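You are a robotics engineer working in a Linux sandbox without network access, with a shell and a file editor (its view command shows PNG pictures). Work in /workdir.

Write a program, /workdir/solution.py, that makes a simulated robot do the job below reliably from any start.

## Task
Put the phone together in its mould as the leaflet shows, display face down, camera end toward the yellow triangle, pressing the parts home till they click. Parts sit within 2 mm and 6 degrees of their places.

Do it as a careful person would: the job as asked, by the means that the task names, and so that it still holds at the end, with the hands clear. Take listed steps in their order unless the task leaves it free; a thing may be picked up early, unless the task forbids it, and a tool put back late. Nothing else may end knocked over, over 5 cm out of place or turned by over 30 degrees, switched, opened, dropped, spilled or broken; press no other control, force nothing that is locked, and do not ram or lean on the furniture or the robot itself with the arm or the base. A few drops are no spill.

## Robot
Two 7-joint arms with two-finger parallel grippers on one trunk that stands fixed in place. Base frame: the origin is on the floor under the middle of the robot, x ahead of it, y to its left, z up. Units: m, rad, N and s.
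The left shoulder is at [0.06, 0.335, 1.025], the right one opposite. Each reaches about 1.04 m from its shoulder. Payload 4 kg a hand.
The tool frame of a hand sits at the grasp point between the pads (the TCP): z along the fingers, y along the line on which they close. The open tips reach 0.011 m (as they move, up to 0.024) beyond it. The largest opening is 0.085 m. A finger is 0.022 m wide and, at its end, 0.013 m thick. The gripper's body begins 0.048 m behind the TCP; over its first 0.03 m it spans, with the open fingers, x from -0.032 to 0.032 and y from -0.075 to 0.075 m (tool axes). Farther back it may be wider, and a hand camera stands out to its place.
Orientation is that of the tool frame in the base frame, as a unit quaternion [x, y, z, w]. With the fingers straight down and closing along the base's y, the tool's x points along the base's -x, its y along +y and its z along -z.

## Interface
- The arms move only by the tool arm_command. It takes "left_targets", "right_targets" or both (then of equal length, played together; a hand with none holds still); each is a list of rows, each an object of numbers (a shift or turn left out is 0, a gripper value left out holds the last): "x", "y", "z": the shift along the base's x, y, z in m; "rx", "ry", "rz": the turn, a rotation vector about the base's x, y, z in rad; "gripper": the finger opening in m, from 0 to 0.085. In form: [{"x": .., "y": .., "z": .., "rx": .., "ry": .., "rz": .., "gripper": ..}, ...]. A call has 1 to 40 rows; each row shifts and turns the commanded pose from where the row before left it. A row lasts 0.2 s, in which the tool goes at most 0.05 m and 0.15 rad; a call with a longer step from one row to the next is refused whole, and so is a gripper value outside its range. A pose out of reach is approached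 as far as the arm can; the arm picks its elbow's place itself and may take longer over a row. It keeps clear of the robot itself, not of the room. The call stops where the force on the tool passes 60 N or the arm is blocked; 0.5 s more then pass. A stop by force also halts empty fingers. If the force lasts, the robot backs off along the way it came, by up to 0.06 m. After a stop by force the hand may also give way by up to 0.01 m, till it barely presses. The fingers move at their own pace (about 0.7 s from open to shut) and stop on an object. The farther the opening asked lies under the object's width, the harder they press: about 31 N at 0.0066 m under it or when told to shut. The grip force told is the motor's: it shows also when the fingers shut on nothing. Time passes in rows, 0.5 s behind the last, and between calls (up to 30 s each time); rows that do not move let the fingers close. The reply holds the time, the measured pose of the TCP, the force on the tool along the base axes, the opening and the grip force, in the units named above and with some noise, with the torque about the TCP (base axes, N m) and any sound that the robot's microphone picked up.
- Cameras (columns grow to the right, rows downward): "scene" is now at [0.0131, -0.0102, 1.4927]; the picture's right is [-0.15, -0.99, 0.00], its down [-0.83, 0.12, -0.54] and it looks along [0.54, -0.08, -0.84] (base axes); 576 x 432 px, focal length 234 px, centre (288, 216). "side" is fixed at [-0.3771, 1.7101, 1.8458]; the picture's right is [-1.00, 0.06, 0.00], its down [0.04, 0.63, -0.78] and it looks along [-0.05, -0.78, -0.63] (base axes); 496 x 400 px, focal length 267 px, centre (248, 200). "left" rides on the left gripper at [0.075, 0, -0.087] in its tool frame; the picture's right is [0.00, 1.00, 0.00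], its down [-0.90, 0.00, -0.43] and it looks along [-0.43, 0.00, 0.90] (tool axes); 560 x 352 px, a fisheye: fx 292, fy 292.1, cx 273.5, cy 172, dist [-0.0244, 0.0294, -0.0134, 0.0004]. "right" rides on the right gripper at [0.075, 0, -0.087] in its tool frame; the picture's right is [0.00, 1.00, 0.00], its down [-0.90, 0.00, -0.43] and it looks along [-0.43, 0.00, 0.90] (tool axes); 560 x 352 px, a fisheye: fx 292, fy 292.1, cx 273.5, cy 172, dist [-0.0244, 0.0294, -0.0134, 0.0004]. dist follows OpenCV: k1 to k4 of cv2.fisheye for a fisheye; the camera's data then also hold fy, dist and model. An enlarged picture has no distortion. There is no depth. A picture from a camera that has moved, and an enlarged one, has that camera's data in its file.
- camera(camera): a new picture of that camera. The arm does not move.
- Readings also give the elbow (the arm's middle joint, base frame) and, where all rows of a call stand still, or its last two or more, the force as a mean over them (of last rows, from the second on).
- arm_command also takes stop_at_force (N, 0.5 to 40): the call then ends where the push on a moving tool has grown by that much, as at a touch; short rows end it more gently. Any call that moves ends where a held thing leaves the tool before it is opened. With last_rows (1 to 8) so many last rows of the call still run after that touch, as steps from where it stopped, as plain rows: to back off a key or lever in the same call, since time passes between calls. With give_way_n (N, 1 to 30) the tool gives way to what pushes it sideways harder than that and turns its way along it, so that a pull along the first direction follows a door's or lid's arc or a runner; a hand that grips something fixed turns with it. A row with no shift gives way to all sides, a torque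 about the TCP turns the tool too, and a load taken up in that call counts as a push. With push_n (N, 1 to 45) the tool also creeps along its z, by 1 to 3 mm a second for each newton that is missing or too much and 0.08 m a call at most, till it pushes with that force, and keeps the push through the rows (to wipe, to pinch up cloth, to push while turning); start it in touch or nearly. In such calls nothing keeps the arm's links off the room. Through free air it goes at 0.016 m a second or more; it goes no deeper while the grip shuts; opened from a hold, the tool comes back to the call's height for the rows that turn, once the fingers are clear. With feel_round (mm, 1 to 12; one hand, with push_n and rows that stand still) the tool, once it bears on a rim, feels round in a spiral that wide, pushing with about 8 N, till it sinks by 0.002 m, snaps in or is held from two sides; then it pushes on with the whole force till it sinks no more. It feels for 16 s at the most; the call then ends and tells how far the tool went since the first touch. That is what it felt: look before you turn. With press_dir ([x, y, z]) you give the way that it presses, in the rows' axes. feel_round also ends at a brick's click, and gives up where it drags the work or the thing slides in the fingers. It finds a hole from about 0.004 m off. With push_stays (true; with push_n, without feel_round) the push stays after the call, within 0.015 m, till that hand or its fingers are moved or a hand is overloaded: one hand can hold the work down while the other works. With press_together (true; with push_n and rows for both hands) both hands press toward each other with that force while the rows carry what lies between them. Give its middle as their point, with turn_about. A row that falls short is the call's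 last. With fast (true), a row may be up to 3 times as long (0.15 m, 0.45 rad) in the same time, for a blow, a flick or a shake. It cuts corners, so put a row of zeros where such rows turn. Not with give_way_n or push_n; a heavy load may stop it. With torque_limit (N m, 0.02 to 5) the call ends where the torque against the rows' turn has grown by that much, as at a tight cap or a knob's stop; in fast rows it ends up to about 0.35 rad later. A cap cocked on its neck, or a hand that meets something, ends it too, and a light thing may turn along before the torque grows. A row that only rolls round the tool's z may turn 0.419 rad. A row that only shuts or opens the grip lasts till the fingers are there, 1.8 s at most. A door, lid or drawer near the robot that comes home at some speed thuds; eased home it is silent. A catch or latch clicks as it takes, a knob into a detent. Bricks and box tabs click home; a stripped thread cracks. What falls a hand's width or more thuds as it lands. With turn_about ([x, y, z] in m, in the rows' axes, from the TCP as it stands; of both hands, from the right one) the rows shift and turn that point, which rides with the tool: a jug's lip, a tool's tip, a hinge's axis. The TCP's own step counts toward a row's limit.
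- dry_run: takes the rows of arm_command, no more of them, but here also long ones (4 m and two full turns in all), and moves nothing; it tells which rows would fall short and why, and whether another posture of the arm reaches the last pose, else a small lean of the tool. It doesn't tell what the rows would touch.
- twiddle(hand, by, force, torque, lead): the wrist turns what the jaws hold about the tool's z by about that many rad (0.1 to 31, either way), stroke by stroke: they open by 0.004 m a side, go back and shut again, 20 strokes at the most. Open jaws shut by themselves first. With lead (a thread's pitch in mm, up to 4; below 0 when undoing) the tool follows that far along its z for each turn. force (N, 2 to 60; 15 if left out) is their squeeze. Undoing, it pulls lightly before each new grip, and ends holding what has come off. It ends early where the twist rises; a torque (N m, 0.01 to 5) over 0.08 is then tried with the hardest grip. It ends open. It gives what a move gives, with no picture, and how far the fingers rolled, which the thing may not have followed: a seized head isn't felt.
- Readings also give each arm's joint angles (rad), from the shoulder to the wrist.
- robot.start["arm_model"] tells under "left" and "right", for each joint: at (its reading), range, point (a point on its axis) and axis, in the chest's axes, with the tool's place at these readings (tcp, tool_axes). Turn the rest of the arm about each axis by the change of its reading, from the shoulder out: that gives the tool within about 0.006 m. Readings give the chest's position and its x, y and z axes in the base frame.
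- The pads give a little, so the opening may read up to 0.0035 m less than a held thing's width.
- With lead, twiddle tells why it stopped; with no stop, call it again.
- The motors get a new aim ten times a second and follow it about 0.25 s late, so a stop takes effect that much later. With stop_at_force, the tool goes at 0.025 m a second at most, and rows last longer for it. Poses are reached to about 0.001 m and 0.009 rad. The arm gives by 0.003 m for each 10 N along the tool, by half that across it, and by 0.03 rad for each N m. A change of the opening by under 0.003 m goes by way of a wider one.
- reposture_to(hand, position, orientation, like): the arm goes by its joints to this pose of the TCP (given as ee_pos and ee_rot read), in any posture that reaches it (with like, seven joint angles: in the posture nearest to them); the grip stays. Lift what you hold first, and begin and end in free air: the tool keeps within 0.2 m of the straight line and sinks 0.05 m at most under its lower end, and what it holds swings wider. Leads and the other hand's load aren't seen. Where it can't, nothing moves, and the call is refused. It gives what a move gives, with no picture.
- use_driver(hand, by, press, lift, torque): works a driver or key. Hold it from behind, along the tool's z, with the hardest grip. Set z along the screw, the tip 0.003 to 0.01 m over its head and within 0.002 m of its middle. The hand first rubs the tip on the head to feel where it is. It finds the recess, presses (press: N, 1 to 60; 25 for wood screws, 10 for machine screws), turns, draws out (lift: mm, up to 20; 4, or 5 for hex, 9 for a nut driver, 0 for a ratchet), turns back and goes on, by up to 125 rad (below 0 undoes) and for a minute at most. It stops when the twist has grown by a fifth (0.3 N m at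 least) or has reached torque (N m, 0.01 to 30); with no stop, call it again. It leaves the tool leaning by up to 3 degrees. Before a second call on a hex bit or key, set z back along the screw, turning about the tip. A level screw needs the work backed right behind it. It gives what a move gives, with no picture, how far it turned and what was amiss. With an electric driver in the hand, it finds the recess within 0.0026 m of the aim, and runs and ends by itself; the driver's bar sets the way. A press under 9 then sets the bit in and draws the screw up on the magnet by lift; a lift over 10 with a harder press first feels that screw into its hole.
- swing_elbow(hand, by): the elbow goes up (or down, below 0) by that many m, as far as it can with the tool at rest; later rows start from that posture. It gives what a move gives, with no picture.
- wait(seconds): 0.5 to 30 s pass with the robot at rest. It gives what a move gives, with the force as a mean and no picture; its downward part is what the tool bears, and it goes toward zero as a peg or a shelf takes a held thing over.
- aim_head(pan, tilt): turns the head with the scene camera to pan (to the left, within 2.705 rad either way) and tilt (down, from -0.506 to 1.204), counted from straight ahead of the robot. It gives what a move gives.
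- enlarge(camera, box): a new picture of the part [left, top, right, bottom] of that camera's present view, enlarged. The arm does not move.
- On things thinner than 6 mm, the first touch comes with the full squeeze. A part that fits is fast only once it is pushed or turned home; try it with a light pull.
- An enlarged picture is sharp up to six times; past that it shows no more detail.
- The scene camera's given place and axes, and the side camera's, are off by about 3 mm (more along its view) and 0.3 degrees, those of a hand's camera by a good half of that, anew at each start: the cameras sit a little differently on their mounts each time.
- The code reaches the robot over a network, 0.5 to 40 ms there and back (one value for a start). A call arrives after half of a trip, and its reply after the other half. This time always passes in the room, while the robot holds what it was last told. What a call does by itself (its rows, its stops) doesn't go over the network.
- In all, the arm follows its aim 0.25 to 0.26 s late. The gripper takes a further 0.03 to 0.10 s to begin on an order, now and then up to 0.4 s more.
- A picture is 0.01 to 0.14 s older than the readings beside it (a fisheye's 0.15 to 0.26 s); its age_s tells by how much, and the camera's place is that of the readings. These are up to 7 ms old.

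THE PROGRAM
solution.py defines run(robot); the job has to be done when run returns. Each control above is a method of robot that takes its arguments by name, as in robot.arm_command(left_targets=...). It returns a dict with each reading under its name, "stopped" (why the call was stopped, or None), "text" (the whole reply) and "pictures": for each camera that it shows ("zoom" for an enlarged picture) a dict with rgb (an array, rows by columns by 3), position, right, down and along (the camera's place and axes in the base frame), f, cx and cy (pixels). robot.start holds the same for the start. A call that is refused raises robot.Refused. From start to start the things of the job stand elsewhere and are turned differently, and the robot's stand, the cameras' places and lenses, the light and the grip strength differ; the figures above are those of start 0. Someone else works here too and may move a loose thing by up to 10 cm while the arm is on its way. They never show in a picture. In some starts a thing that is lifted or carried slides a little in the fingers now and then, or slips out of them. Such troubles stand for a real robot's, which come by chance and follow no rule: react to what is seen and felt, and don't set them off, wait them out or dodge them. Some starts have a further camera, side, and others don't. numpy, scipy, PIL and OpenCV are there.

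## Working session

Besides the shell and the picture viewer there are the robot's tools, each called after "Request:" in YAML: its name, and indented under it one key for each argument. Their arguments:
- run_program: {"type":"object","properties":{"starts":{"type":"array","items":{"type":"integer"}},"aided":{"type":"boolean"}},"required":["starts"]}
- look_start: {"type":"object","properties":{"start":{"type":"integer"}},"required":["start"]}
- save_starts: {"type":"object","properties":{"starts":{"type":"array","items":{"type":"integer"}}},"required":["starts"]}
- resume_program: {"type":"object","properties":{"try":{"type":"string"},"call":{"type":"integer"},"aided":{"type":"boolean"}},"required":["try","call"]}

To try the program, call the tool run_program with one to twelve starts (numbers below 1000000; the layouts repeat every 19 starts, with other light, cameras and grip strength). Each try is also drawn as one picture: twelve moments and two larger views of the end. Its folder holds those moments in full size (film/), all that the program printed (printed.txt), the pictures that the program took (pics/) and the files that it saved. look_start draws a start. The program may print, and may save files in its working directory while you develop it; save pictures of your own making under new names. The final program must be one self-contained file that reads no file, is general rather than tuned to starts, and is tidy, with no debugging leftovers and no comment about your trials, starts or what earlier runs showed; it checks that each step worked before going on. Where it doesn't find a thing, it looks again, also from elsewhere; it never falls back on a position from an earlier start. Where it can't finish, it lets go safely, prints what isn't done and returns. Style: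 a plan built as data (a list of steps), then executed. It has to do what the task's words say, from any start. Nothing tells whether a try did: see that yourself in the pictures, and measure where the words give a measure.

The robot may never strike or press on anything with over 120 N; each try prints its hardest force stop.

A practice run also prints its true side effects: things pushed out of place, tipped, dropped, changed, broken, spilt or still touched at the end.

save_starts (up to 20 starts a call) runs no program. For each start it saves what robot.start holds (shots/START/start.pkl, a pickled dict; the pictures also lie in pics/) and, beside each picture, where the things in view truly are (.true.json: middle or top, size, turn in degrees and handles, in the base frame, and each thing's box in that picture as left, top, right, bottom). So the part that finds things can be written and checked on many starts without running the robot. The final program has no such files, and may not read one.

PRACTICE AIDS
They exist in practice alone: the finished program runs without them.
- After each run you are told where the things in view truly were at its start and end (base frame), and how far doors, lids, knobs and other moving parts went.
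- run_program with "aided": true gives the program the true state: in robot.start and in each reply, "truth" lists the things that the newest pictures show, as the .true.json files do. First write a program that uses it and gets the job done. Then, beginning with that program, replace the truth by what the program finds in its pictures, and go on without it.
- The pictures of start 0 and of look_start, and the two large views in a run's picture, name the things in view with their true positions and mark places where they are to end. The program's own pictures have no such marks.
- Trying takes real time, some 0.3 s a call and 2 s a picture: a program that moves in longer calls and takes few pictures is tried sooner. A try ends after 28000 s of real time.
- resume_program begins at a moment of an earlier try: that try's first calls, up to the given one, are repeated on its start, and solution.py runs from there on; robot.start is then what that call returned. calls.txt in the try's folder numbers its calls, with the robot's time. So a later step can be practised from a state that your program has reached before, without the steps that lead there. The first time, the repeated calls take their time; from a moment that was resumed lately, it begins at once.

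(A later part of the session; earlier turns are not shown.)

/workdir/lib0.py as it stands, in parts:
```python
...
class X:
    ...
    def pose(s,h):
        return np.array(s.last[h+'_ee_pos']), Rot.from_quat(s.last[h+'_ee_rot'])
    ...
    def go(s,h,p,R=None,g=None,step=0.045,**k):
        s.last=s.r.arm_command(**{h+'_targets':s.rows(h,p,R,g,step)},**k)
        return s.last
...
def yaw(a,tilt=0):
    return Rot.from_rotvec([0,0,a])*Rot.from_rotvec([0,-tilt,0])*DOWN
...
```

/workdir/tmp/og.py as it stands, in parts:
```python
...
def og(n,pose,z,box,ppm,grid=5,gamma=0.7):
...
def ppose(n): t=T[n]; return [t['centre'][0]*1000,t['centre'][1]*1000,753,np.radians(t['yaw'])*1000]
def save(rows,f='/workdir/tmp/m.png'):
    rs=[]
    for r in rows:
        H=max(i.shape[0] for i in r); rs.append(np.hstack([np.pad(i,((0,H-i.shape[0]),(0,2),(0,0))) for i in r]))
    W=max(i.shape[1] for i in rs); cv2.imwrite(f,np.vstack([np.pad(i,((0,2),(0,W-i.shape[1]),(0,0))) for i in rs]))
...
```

View /workdir/tmp/m.png

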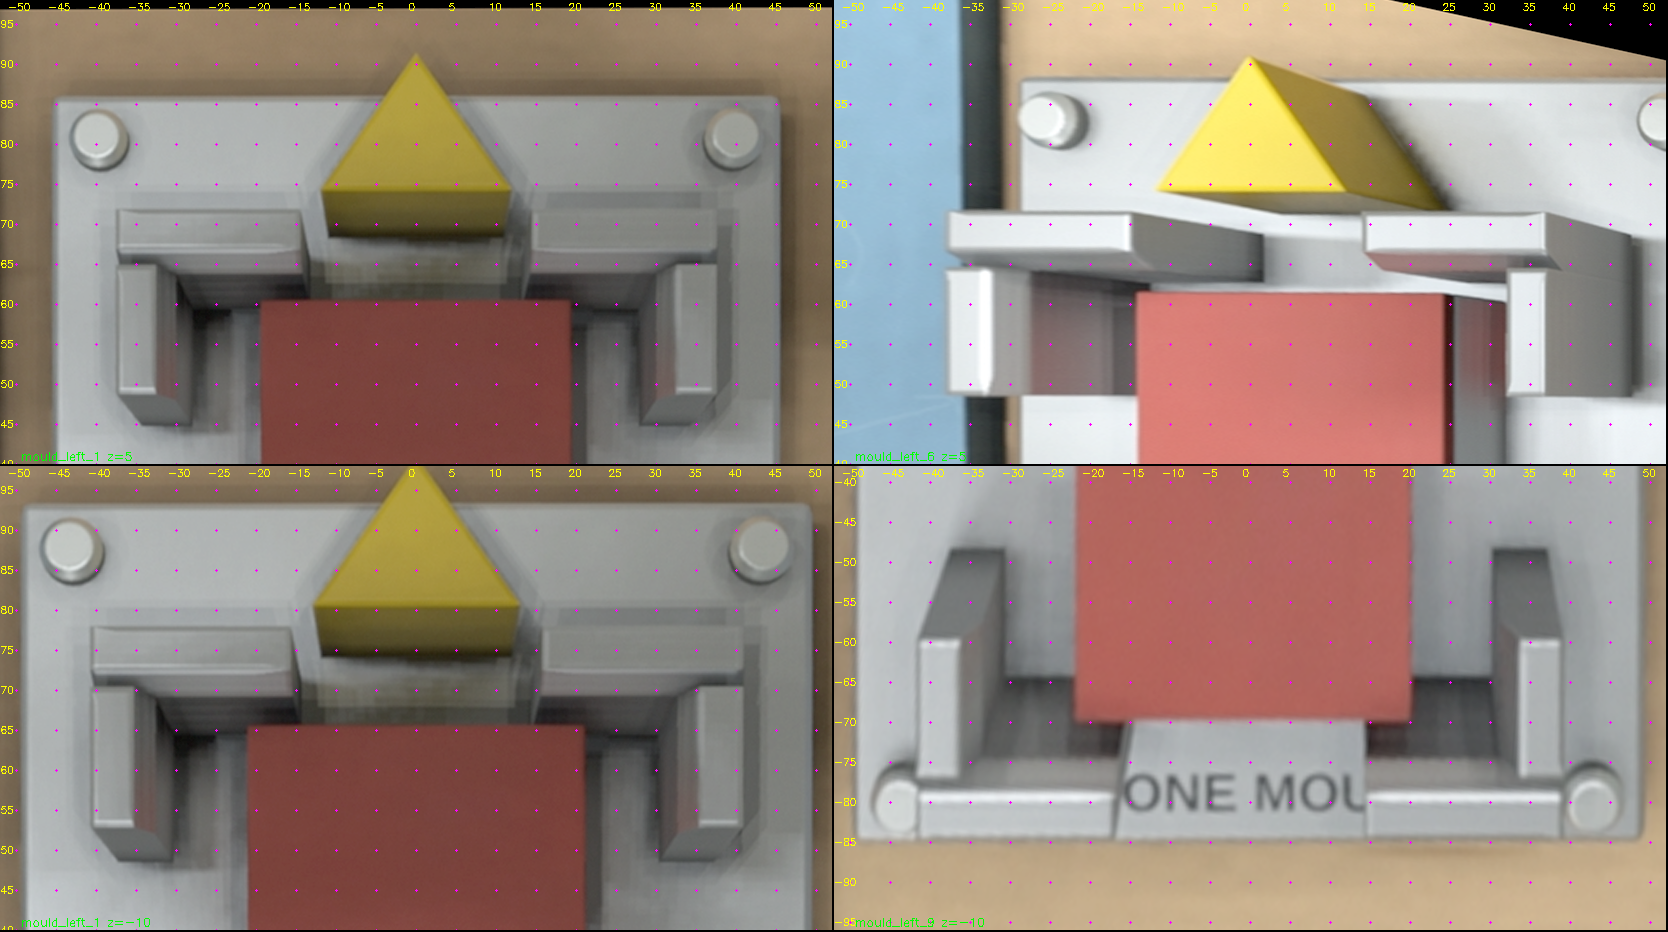

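```bash
cd /workdir
python3 - <<'E'
import sys; sys.path.insert(0,'/workdir/tmp')
from og import *
p=ppose('middle frame')
bt=(-33,18,33,67); bb=(-33,-67,33,-30)
save([[og('middle frame_top_a',p,3,bt,12),og('middle frame_top_c',p,3,bt,12)],[og('middle frame_bot_a',p,3,bb,12),og('middle frame_bot_b',p,3,bb,12)]])
E
```

```text
(no output)
```

View /workdir/tmp/m.png

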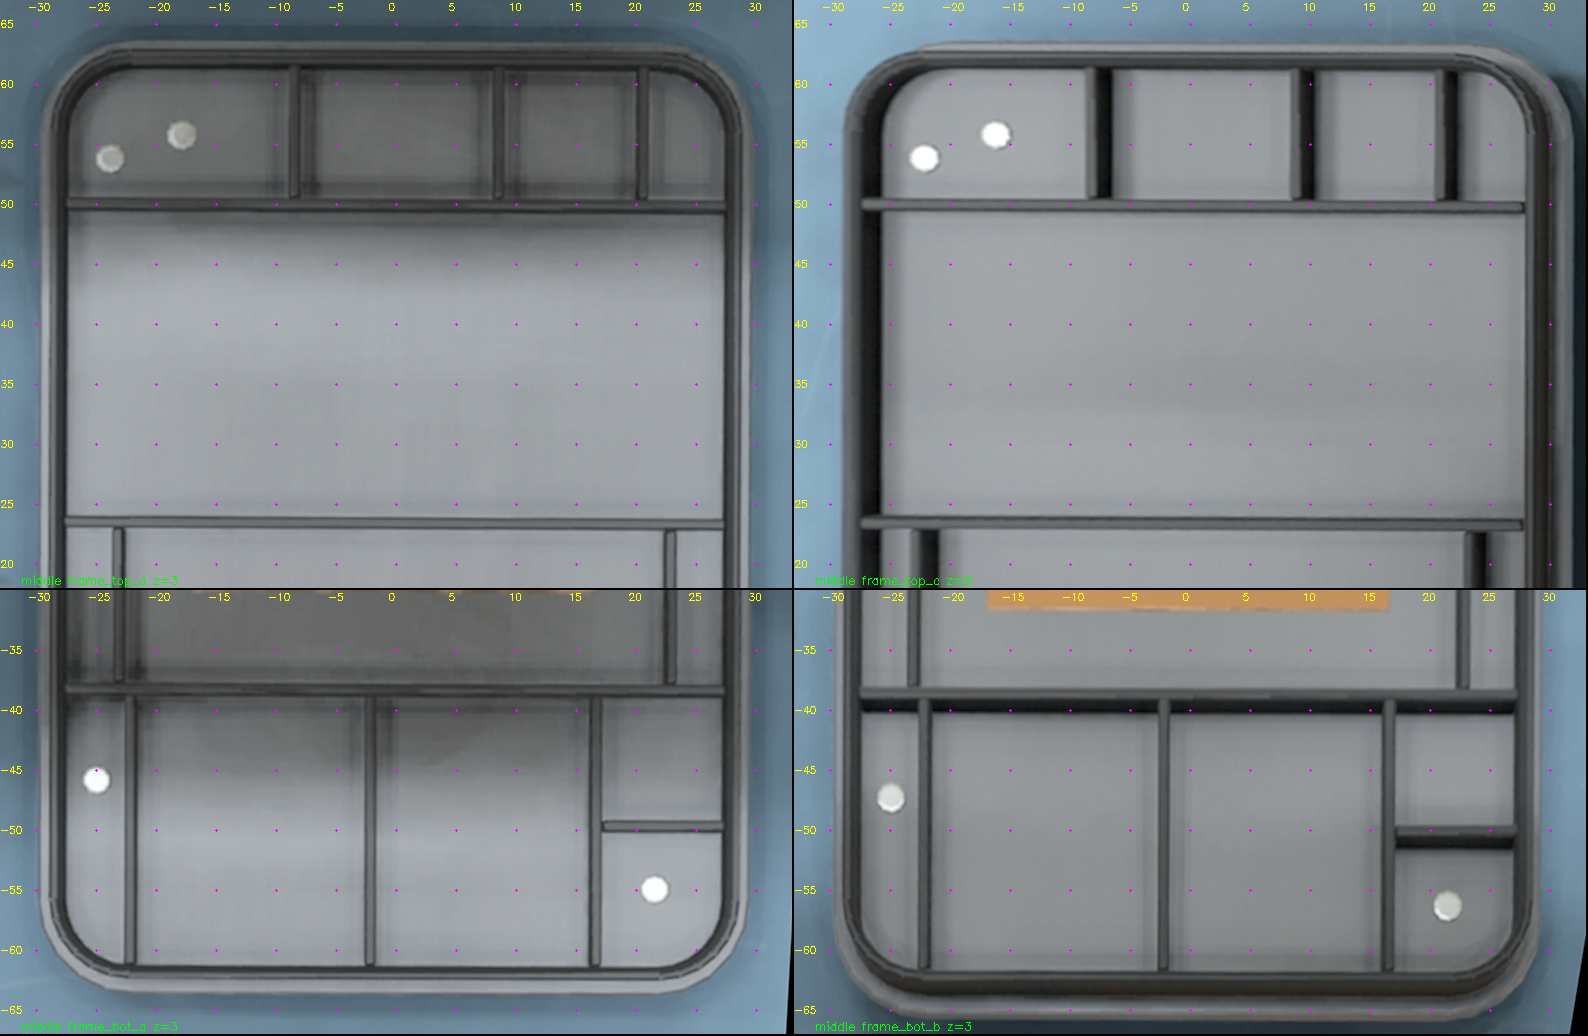

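```bash
cd /workdir
python3 - <<'E'
import sys; sys.path.insert(0,'/workdir/tmp')
from og import *
rows=[]
for v in 'abc':
    rows.append([og(n+'_'+v,ppose(n),z,(-w,-11,w,9),14,grid=2) for n,z,w in (('earpiece',4,12),('selfie camera',3.5,10),('vibration motor',4,9),('main camera',3.5,11),('wide camera',3,9),('port cover',3.5,12))])
save(rows)
rows=[]
for v in 'abc':
    rows.append([og(n+'_'+v,ppose(n),z,(-w,-15,w,13),13,grid=2) for n,z,w in (('board cover',2.5,15),('charging board',1,13),('loudspeaker',4.5,14),('lens cover',2.5,19))])
save(rows,'/workdir/tmp/m2.png')
E
```

```text
(no output)
```

View /workdir/tmp/m.png

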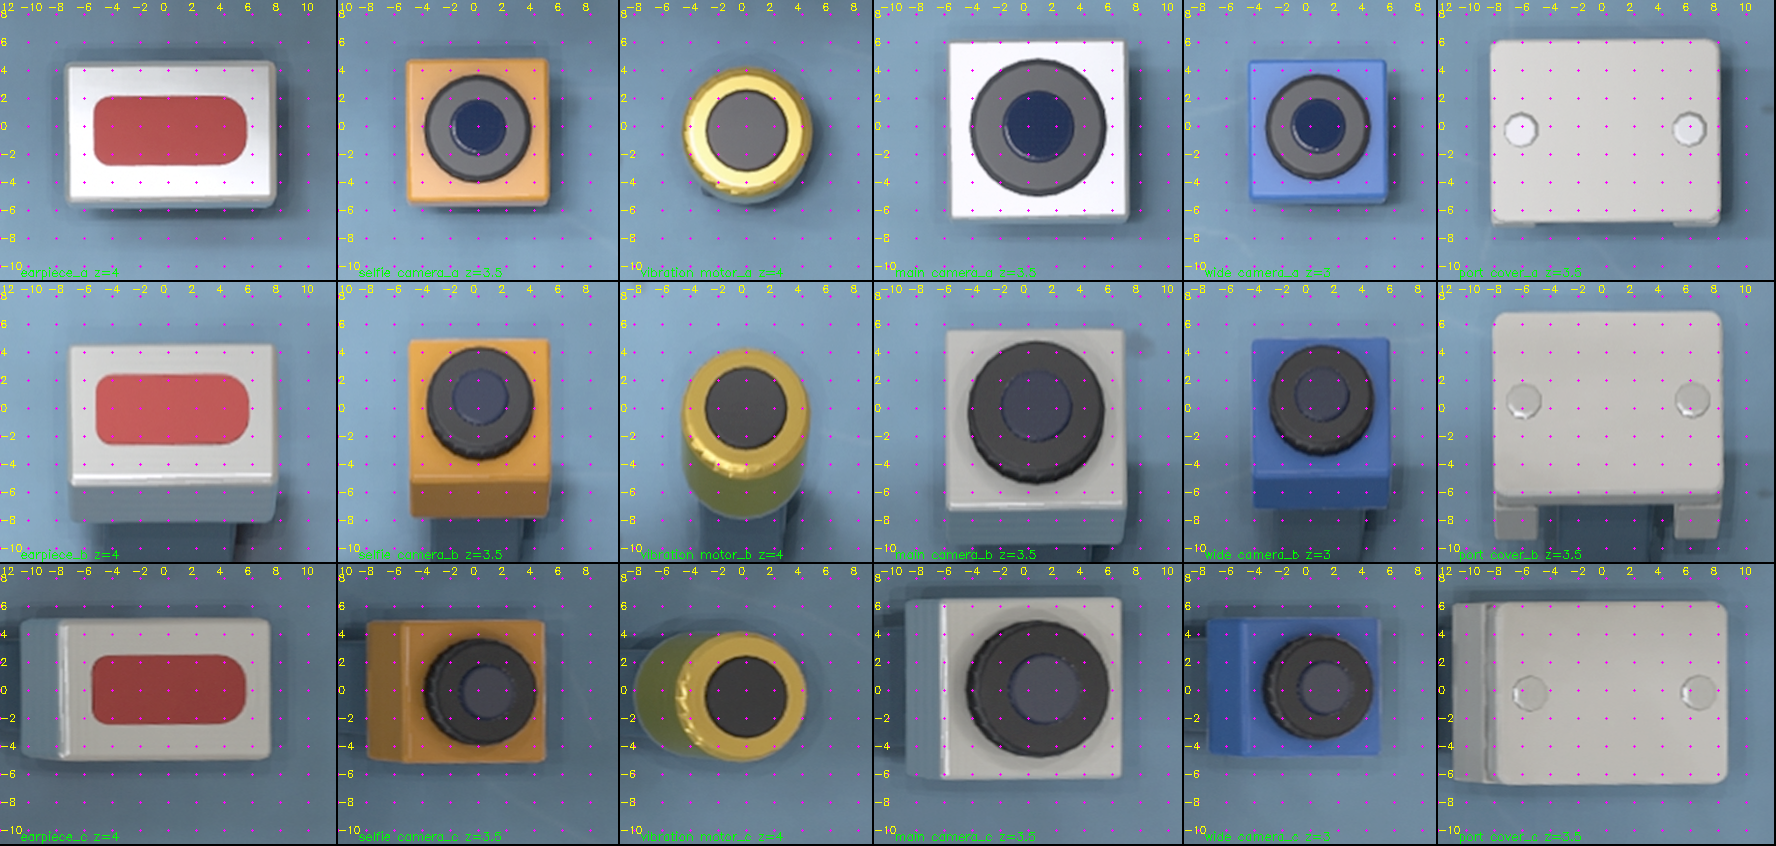

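View /workdir/tmp/m2.png

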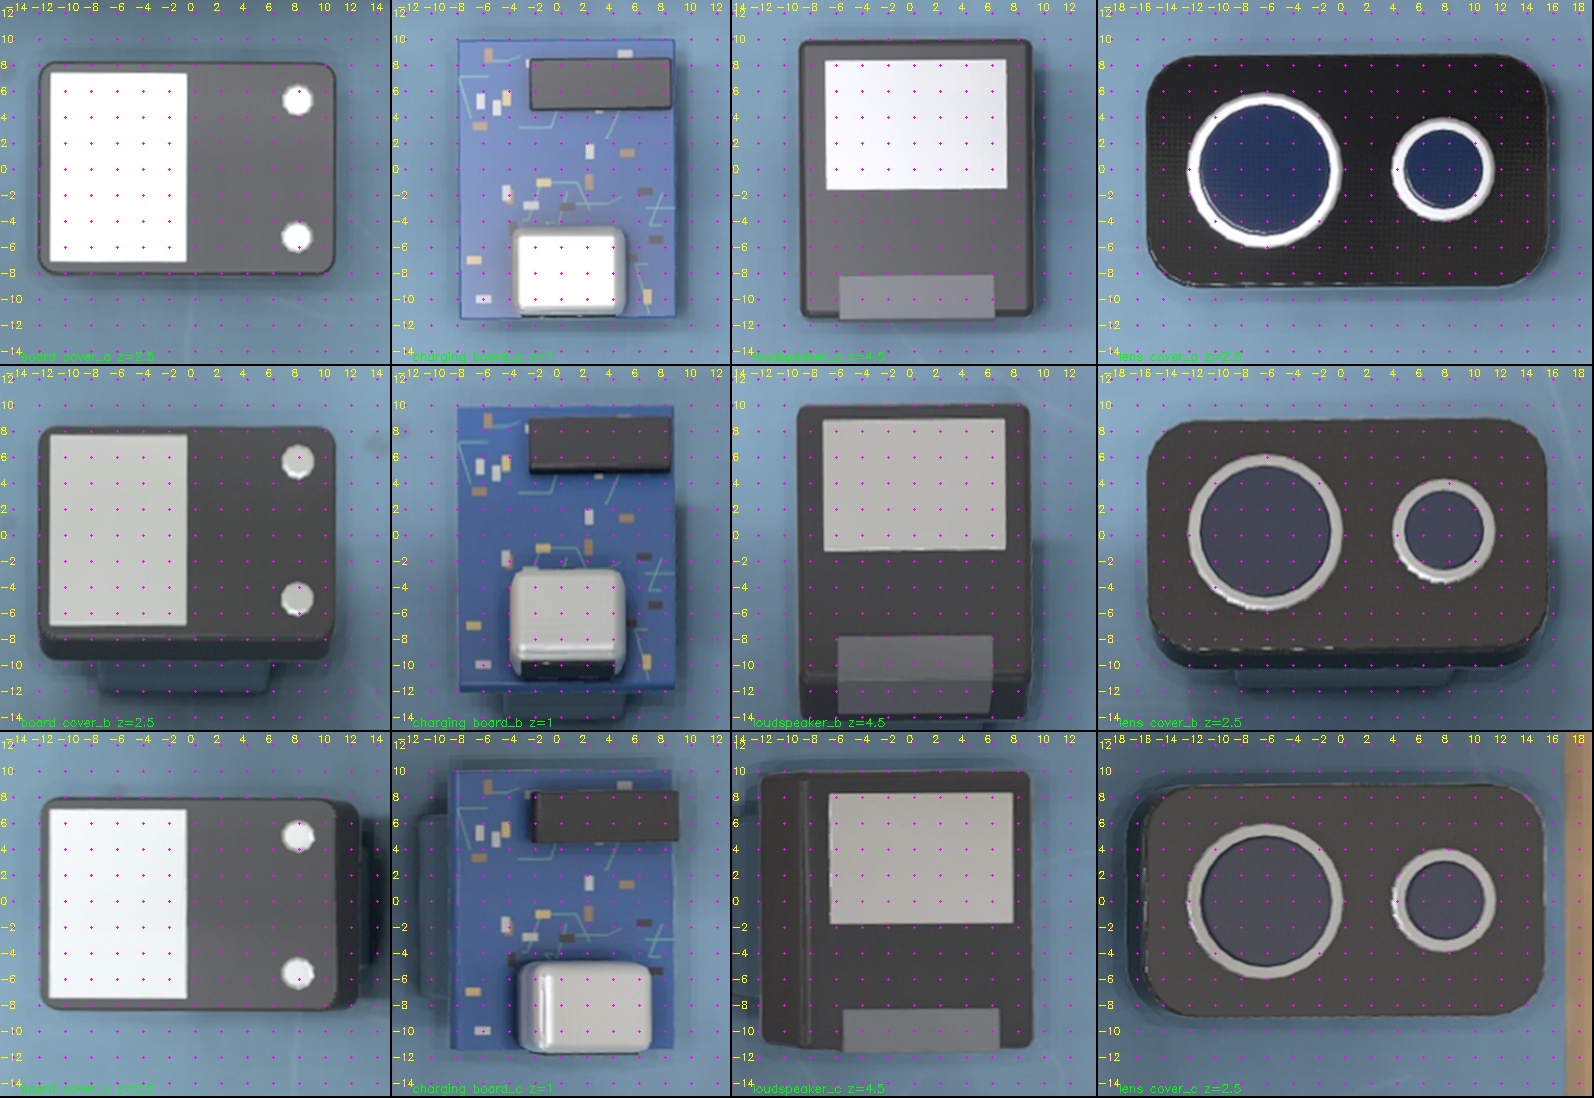

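```bash
cd /workdir
python3 - <<'E'
import sys; sys.path.insert(0,'/workdir/tmp')
from og import *
rows=[]
rows.append([og('main board_'+v,ppose('main board'),1,(-30,-15,30,16),10,grid=2.5) for v in 'abc'])
rows.append([og('link cable_'+v,ppose('link cable'),3,(-12,-43,12,42),7,grid=5) for v in 'abc']+[og('small battery_'+v,ppose('small battery'),4.5,(-28,-36,28,34),7,grid=5) for v in 'abc'])
save(rows)
rows=[[og('cleaned display_'+v,ppose('cleaned display'),2,(-35,-68,35,68),5.5,grid=5) for v in 'bc']+[og('phone back_'+v,ppose('phone back'),7,(-37,-72,33,68),5.5,grid=5) for v in 'bc']]
save(rows,'/workdir/tmp/m2.png')
E
```

```text
(no output)
```

View /workdir/tmp/m.png

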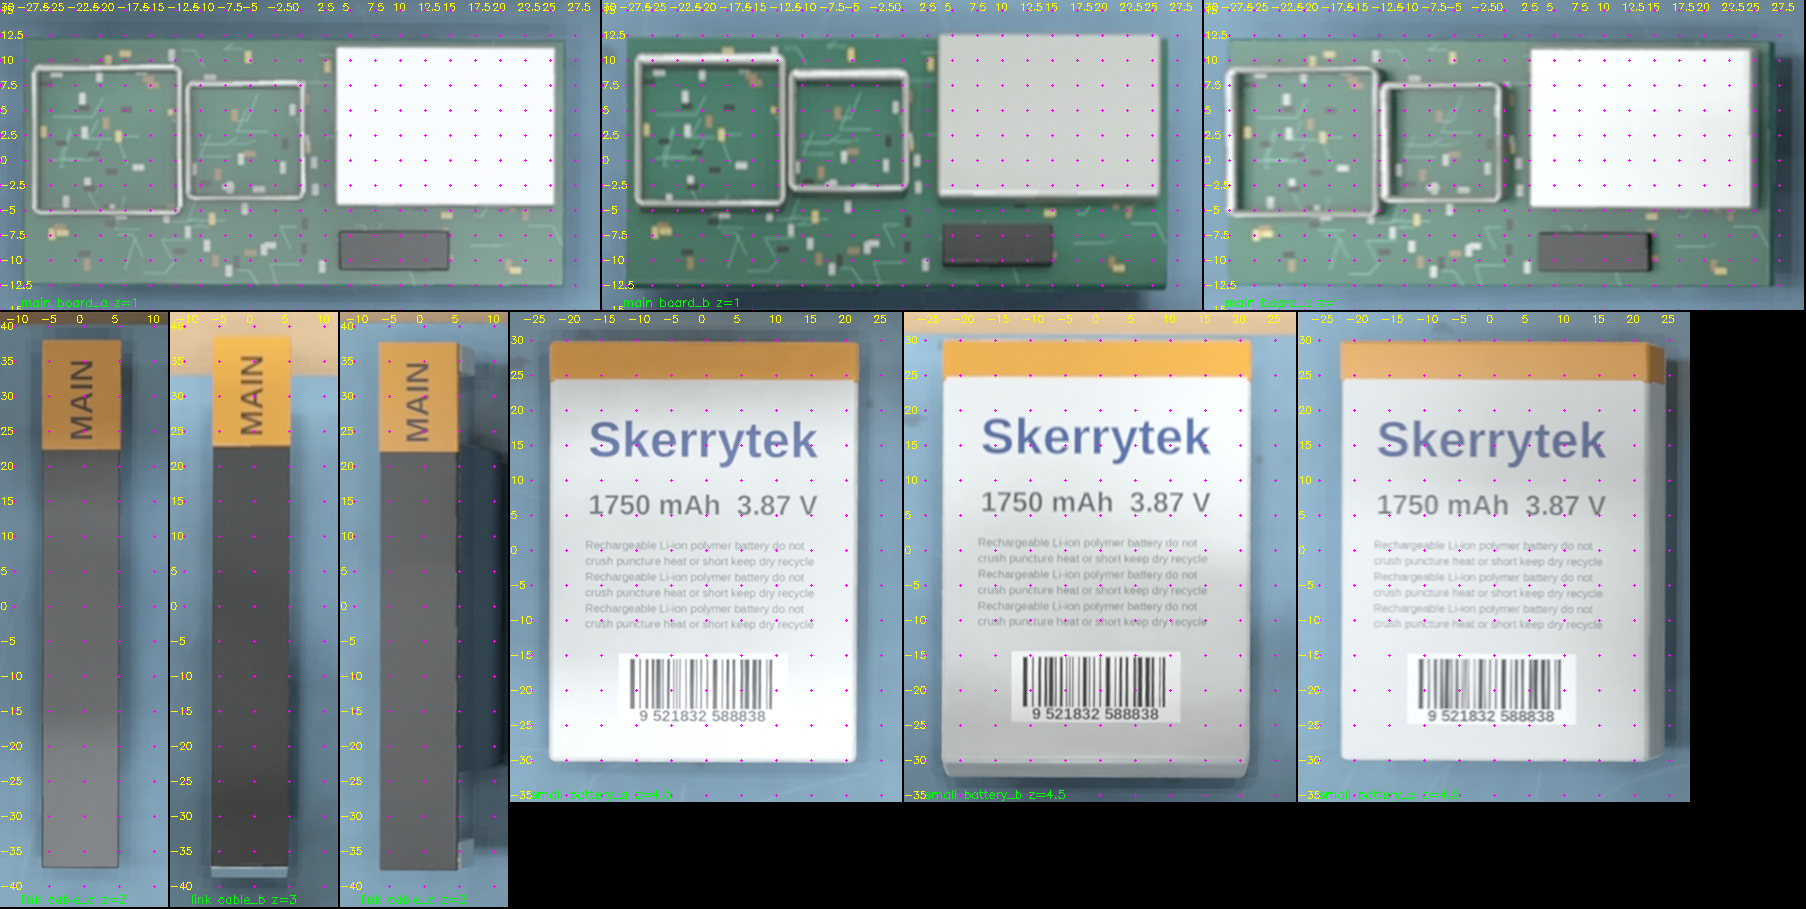

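View /workdir/tmp/m2.png

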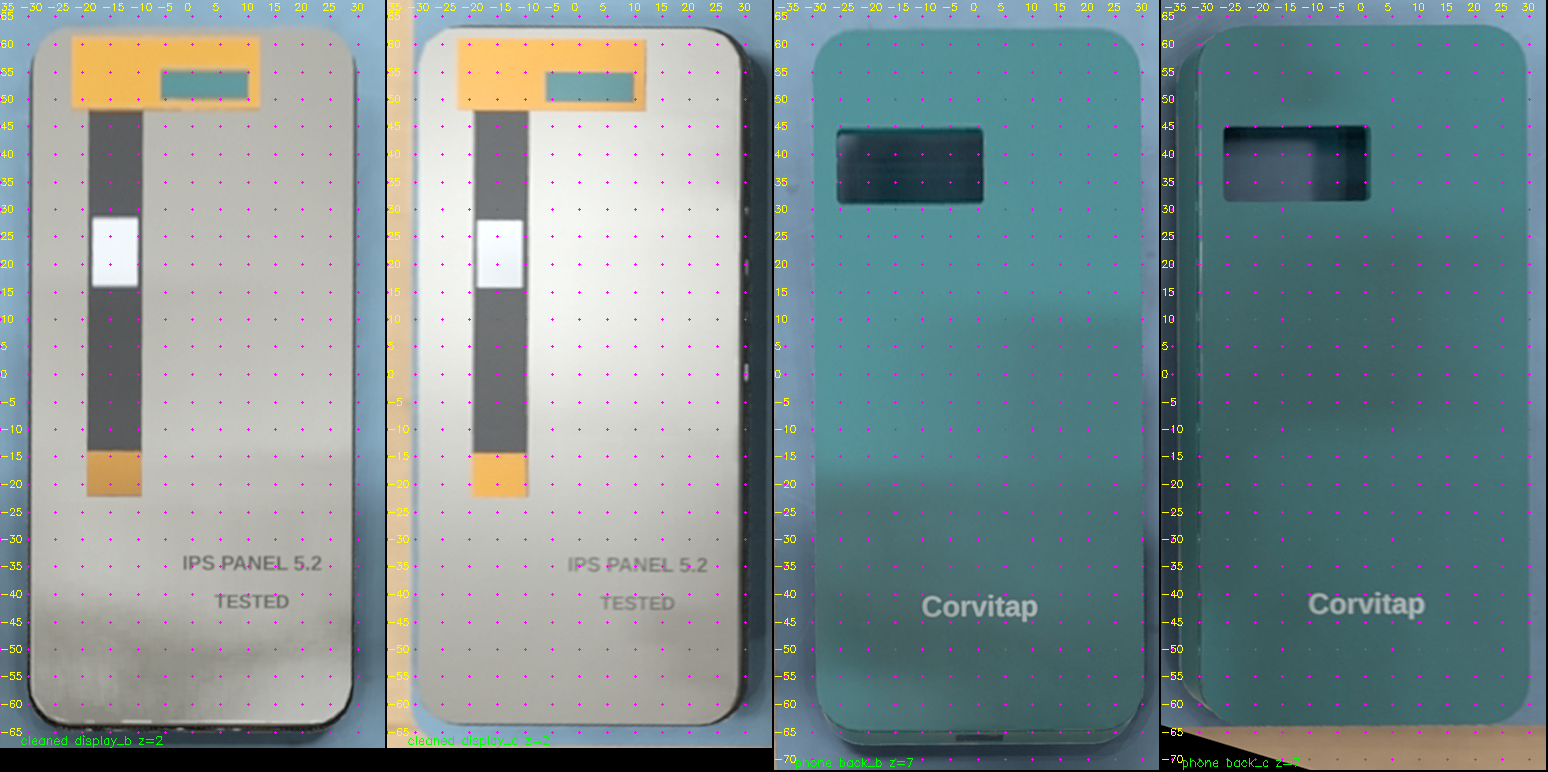

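```bash
cd /workdir
cat > exp1.py <<'E'
SAVE={}
def reach(w): return 0.0244-0.0562+np.sqrt(0.0562**2-(w/2-0.006)**2)
def row(d,g=None):
    r=dict(zip(('x','y','z','rx','ry','rz'),map(float,d)))
    if g is not None: r['gripper']=g
    return r
def err(x,h,p,R):
    q,Q=x.pose(h); return np.r_[(q-p),(Q*R.inv()).as_rotvec()]
def settle(x,h,p,R,tol=(0.3,0.3,0.3),n=12):
    for i in range(n):
        e=err(x,h,p,R)
        if np.all(np.abs(e[:3])*1000<=np.array(tol)*(1+0.05*i)) and np.abs(e[3:]).max()<0.009: break
        x.last=x.r.arm_command(**{h+'_targets':[row(-e*0.6)]})
    return i
def cmd(x,h,rows,**k):
    x.last=x.r.arm_command(**{h+'_targets':rows},**k); return x.last
STD=('time_s','left_','right_','chest','head','left joints','right joints')
def log(x,h,tag):
    l=x.last; p,R=x.pose(h); w=l[h+'_grip_width']
    q=Rot.from_rotvec([0,0,np.pi/2]).apply(p-MO)*1000
    print(f'  {tag}: m=({q[0]:.1f},{q[1]:.1f}) tip={q[2]-reach(w)*1000:.1f} w={w*1000:.1f} gf={l[h+"_finger_force"]} F={l[h+"_ft_force"]}',[t[:70] for t in l['text'].split('\n') if not t.startswith(STD)])
def snap(x,h,name,half=70):
    z=x.r.enlarge(camera=h,box=[274-half,200-half,274+half,200+half])['pictures']['zoom']
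    z['ee']=(x.last[h+'_ee_pos'],x.last[h+'_ee_rot']); z['hand']=h; z['w']=x.last[h+'_grip_width']; SAVE[name]=z
    pickle.dump(SAVE,open('save.pkl','wb'))
MO=np.array([0.505,-0.0151,0.758])
def mould(x,y,z): return MO+np.array([y,-x,z])/1000
# name: hand, pos, width, axis, tip height over foot, pad offset, seat
P={'display':('left',(0.4378,0.1742),60,'x',-3,0,(0,0,0)),
 'frame':('left',(0.439,0.084),60,'x',-0.3,0,(0,0,2)),
 'selfie':('right',(0.469,-0.222),10,'x',2.0,0,(14.5,56,3)),
 'earpiece':('right',(0.4208,-0.2232),10,'y',2.0,-3,(0,56,3)),
 'board':('left',(0.5479,0.1755),54,'x',-0.3,0,(0,36.75,3)),
}
def do(x,n):
    h,pos,W,ax,tip,off,seat=P[n]; s=1 if h=='left' else -1
    print(n)
    o='right' if h=='left' else 'left'
    if abs(x.pose(o)[0][1])<0.3:
        x.go(o,x.pose(o)[0]+[0,0,0.06]); x.go(o,[0.42,-s*0.36,0.98],yaw(0))
    a=0 if ax=='x' else s*np.pi/2
    d=np.array([off,0,0] if ax=='x' else [0,-off,0])/1000
    R=yaw(a+np.radians(1)); w=(W-2)/1000
    p=np.array([*pos,0.753+tip/1000+reach(w)])+d
    x.go(h,p+[0,0,0.04],R,g=(W+10)/1000); x.go(h,p+[0,0,0.006],R,step=0.015); x.go(h,p,R)
    print('  settle',settle(x,h,p,R,(0.4,0.4,0.2))); pg=x.pose(h)[0]
    cmd(x,h,[row([0]*6,max(0,(W-7)/1000))]); log(x,h,'gripped')
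    d=d+(pg-p)*([1,0,0] if ax=='x' else [0,1,0])
    x.go(h,x.pose(h)[0]+[0,0,0.03],step=0.01); log(x,h,'lifted'); snap(x,h,n+'_held',100 if W>40 else 46)
    R=yaw(a); p=mould(*seat)+d+[0,0,tip/1000+reach(w)]
    x.go(h,p+[0,0,0.025],R); x.go(h,p+[0,0,0.008],R,step=0.01); x.go(h,p+[0,0,0.004],R)
    print('  settle',settle(x,h,p+[0,0,0.004],R,(0.25,0.25,0.6))); log(x,h,'over')
    cmd(x,h,[row([0,0,-0.0005,0,0,0])]*16,stop_at_force=3); log(x,h,'touch'); snap(x,h,n+'_touch',100 if W>40 else 46)
    for i in range(8):
        cmd(x,h,[row([0,0,-0.0007,0,0,0]),row([0]*6),row([0]*6)]); log(x,h,'push')
        if 'click' in x.last['text'] or x.last[h+'_ft_force'][2]>18: break
    x.last=x.r.arm_command(**{h+'_targets':[row([0,0,x.last[h+'_ft_force'][2]*0.0003,0,0,0])]}); log(x,h,'eased')
    cmd(x,h,[row([0]*6,(W+3)/1000)]); log(x,h,'open')
    x.go(h,x.pose(h)[0]+[0,0,0.03],step=0.01); log(x,h,'up'); snap(x,h,n+'_after',100 if W>40 else 46)
    print('  ',[(t['name'],t['centre'],t['yaw'],t['tilt'],t['foot_top_z']) for t in x.r.camera(camera=h)['truth'] if n in t['name'] and abs(t['centre'][1]+0.015)<0.04])
def run(robot):
    x=X(robot)
    x.go('right',[0.40,-0.33,1.10],yaw(0))
    x.last=robot.reposture_to(hand='right',position=[0.40,-0.33,1.10],orientation=[0,1,0,0],like=[-0.417,0.574,-1.037,1.564,0.508,1.297,2.45])
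    for n in P: do(x,n)
E
cat lib0.py exp1.py > solution.py
```

```text
(no output)
```

Request:
run_program:
  starts: [0]
  aided: true

```text
start 0: the program ran to its end; ended at 193 s after 185 calls; force stops 0; side effects: none; picture: runs/009_start0/film.png
truly, at the start (base frame, m): cleaned display middle [0.438, 0.174, 0.754], turned -89.0 degrees; earpiece middle [0.421, -0.223, 0.755], turned -89.0 degrees; selfie camera middle [0.469, -0.222, 0.755], turned -89.0 degrees; vibration motor middle [0.517, -0.221, 0.755], turned -89.0 degrees; middle frame middle [0.439, 0.084, 0.755], turned -89.0 degrees; main board middle [0.548, 0.175, 0.754], turned -89.0 degrees; board cover middle [0.549, 0.085, 0.754], turned -89.0 degrees; small battery middle [0.622, 0.176, 0.755], turned -89.0 degrees; link cable middle [0.623, 0.086, 0.755], turned -89.0 degrees; phone back middle [0.463, -0.132, 0.756], turned -89.0 degrees; charging board middle [0.583, -0.116, 0.755], turned -89.0 degrees; main camera middle [0.584, -0.174, 0.755], turned -89.0 degrees; wide camera middle [0.585, -0.232, 0.755], turned -89.0 degrees; loudspeaker middle [0.647, -0.115, 0.755], turned -89.0 degrees; port cover middle [0.648, -0.173, 0.755], turned -89.0 degrees; lens cover middle [0.649, -0.231, 0.754], turned -89.0 degrees
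truly, at the end (base frame, m): cleaned display middle [0.505, -0.015, 0.759], turned -90.0 degrees; earpiece middle [0.562, -0.015, 0.765], turned -91.0 degrees; selfie camera middle [0.469, -0.222, 0.755], turned -89.0 degrees; vibration motor middle [0.517, -0.221, 0.755], turned -89.0 degrees; middle frame middle [0.505, -0.015, 0.762], turned -90.0 degrees; main board middle [0.547, 0.173, 0.754], turned -89.0 degrees; board cover middle [0.549, 0.085, 0.754], turned -89.0 degrees; small battery middle [0.622, 0.176, 0.755], turned -89.0 degrees; link cable middle [0.623, 0.086, 0.755], turned -89.0 degrees; phone back middle [0.463, -0.132, 0.756], turned -89.0 degrees; charging board middle [0.583, -0.117, 0.755], turned -89.0 degrees; main camera middle [0.584, -0.174, 0.755], turned -89.0 degrees; wide camera middle [0.585, -0.232, 0.755], turned -89.0 degrees; loudspeaker middle [0.646, -0.115, 0.755], turned -89.0 degrees; port cover middle [0.648, -0.173, 0.755], turned -89.0 degrees; lens cover middle [0.649, -0.231, 0.754], turned -89.0 degrees
] []
  open: m=(14.2,56.3) tip=5.6 w=12.7 gf=0.3 F=[0.4, 1.3, 0.9] []
  up: m=(15.6,56.9) tip=32.2 w=12.7 gf=0.1 F=[0.4, 0.0, -0.5] []
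   []
earpiece
  settle 11
  gripped: m=(204.8,-83.4) tip=-3.2 w=10.4 gf=22.5 F=[-0.2, 0.0, 0.2] []
  lifted: m=(204.6,-84.4) tip=27.0 w=10.4 gf=22.3 F=[0.6, 0.0, -0.5] []
  settle 7
  over: m=(-3.4,56.0) tip=8.8 w=10.4 gf=22.6 F=[0.6, -0.2, -0.5] []
  touch: m=(-3.5,56.3) tip=6.4 w=10.4 gf=22.6 F=[-0.1, -0.1, 0.9] ['stopped in row 9 (right hand): the force on the tool changed by as muc']
  push: m=(-3.5,56.3) tip=6.4 w=10.4 gf=22.7 F=[0.2, 0.4, 0.4] []
  push: m=(-3.5,56.4) tip=6.3 w=10.1 gf=22.7 F=[-1.2, 0.0, 2.2] []
  push: m=(-3.6,56.2) tip=6.3 w=10.1 gf=22.5 F=[0.6, -0.5, 4.3] []
  push: m=(-3.8,56.0) tip=6.3 w=10.1 gf=23.1 F=[0.1, -0.7, 4.0] []
  push: m=(-4.0,55.8) tip=6.4 w=10.1 gf=22.7 F=[-0.4, -0.3, 6.3] []
  push: m=(-4.3,56.0) tip=6.3 w=10.1 gf=22.5 F=[-1.8, -1.4, 7.1] []
  push: m=(-4.8,56.8) tip=6.0 w=10.1 gf=22.3 F=[-1.5, -1.5, 9.1] []
  push: m=(-4.9,57.0) tip=6.0 w=10.1 gf=22.5 F=[-2.1, -1.1, 9.0] []
  eased: m=(-4.9,57.1) tip=6.1 w=10.1 gf=22.7 F=[-0.6, 0.4, 4.3] []
  open: m=(-4.8,57.0) tip=6.2 w=12.9 gf=0.1 F=[0.1, 0.6, -0.2] []
  up: m=(-4.0,56.4) tip=33.3 w=12.9 gf=0.0 F=[0.8, 0.6, 0.5] []
   [('earpiece', [0.562, -0.014, 0.765], -90.0, 8, [0.762, 0.768])]
board
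  settle 7
  gripped: m=(-190.3,43.1) tip=-4.6 w=52.2 gf=16.6 F=[0.0, 0.4, 3.3] []
  lifted: m=(-189.9,42.5) tip=7.3 w=45.8 gf=0.1 F=[-0.6, 0.3, 1.5] ['stopped in row 4 (left hand): the held thing left the tool; the comman']
  settle 7
  over: m=(0.3,36.5) tip=5.5 w=47.5 gf=0.1 F=[-0.3, 0.1, 0.7] []
  touch: m=(0.1,36.0) tip=4.7 w=47.5 gf=0.2 F=[0.3, 0.2, 1.1] ['stopped in row 6 (left hand): the force on the tool changed by as much']
  push: m=(0.2,36.1) tip=4.6 w=47.5 gf=0.7 F=[0.2, -0.1, 2.6] []
  push: m=(0.2,36.1) tip=4.6 w=47.9 gf=0.2 F=[-0.3, -0.2, 3.3] []
  push: m=(0.2,36.1) tip=4.6 w=47.9 gf=0.6 F=[-0.2, 0.0, 1.7] []
  push: m=(0.2,36.1) tip=4.5 w=47.9 gf=0.3 F=[-0.4, 1.4, 4.5] []
  push: m=(0.3,36.1) tip=4.4 w=47.9 gf=0.7 F=[-1.7, 0.7, 5.9] []
  push: m=(0.3,36.1) tip=4.4 w=47.9 gf=1.3 F=[-0.2, -0.2, 5.5] []
  push: m=(0.5,36.1) tip=4.4 w=48.4 gf=1.0 F=[-0.3, 0.9, 7.4] []
  push: m=(0.5,36.1) tip=4.3 w=48.4 gf=1.7 F=[-1.6, 1.3, 9.0] []
  eased: m=(0.4,36.1) tip=4.4 w=48.4 gf=0.9 F=[-1.2, -0.1, 5.9] []
  open: m=(0.3,35.9) tip=6.1 w=56.8 gf=0.0 F=[0.1, 0.3, -0.1] []
  up: m=(1.4,35.8) tip=33.8 w=56.8 gf=0.1 F=[-0.6, 0.0, 0.0] []
   []
```

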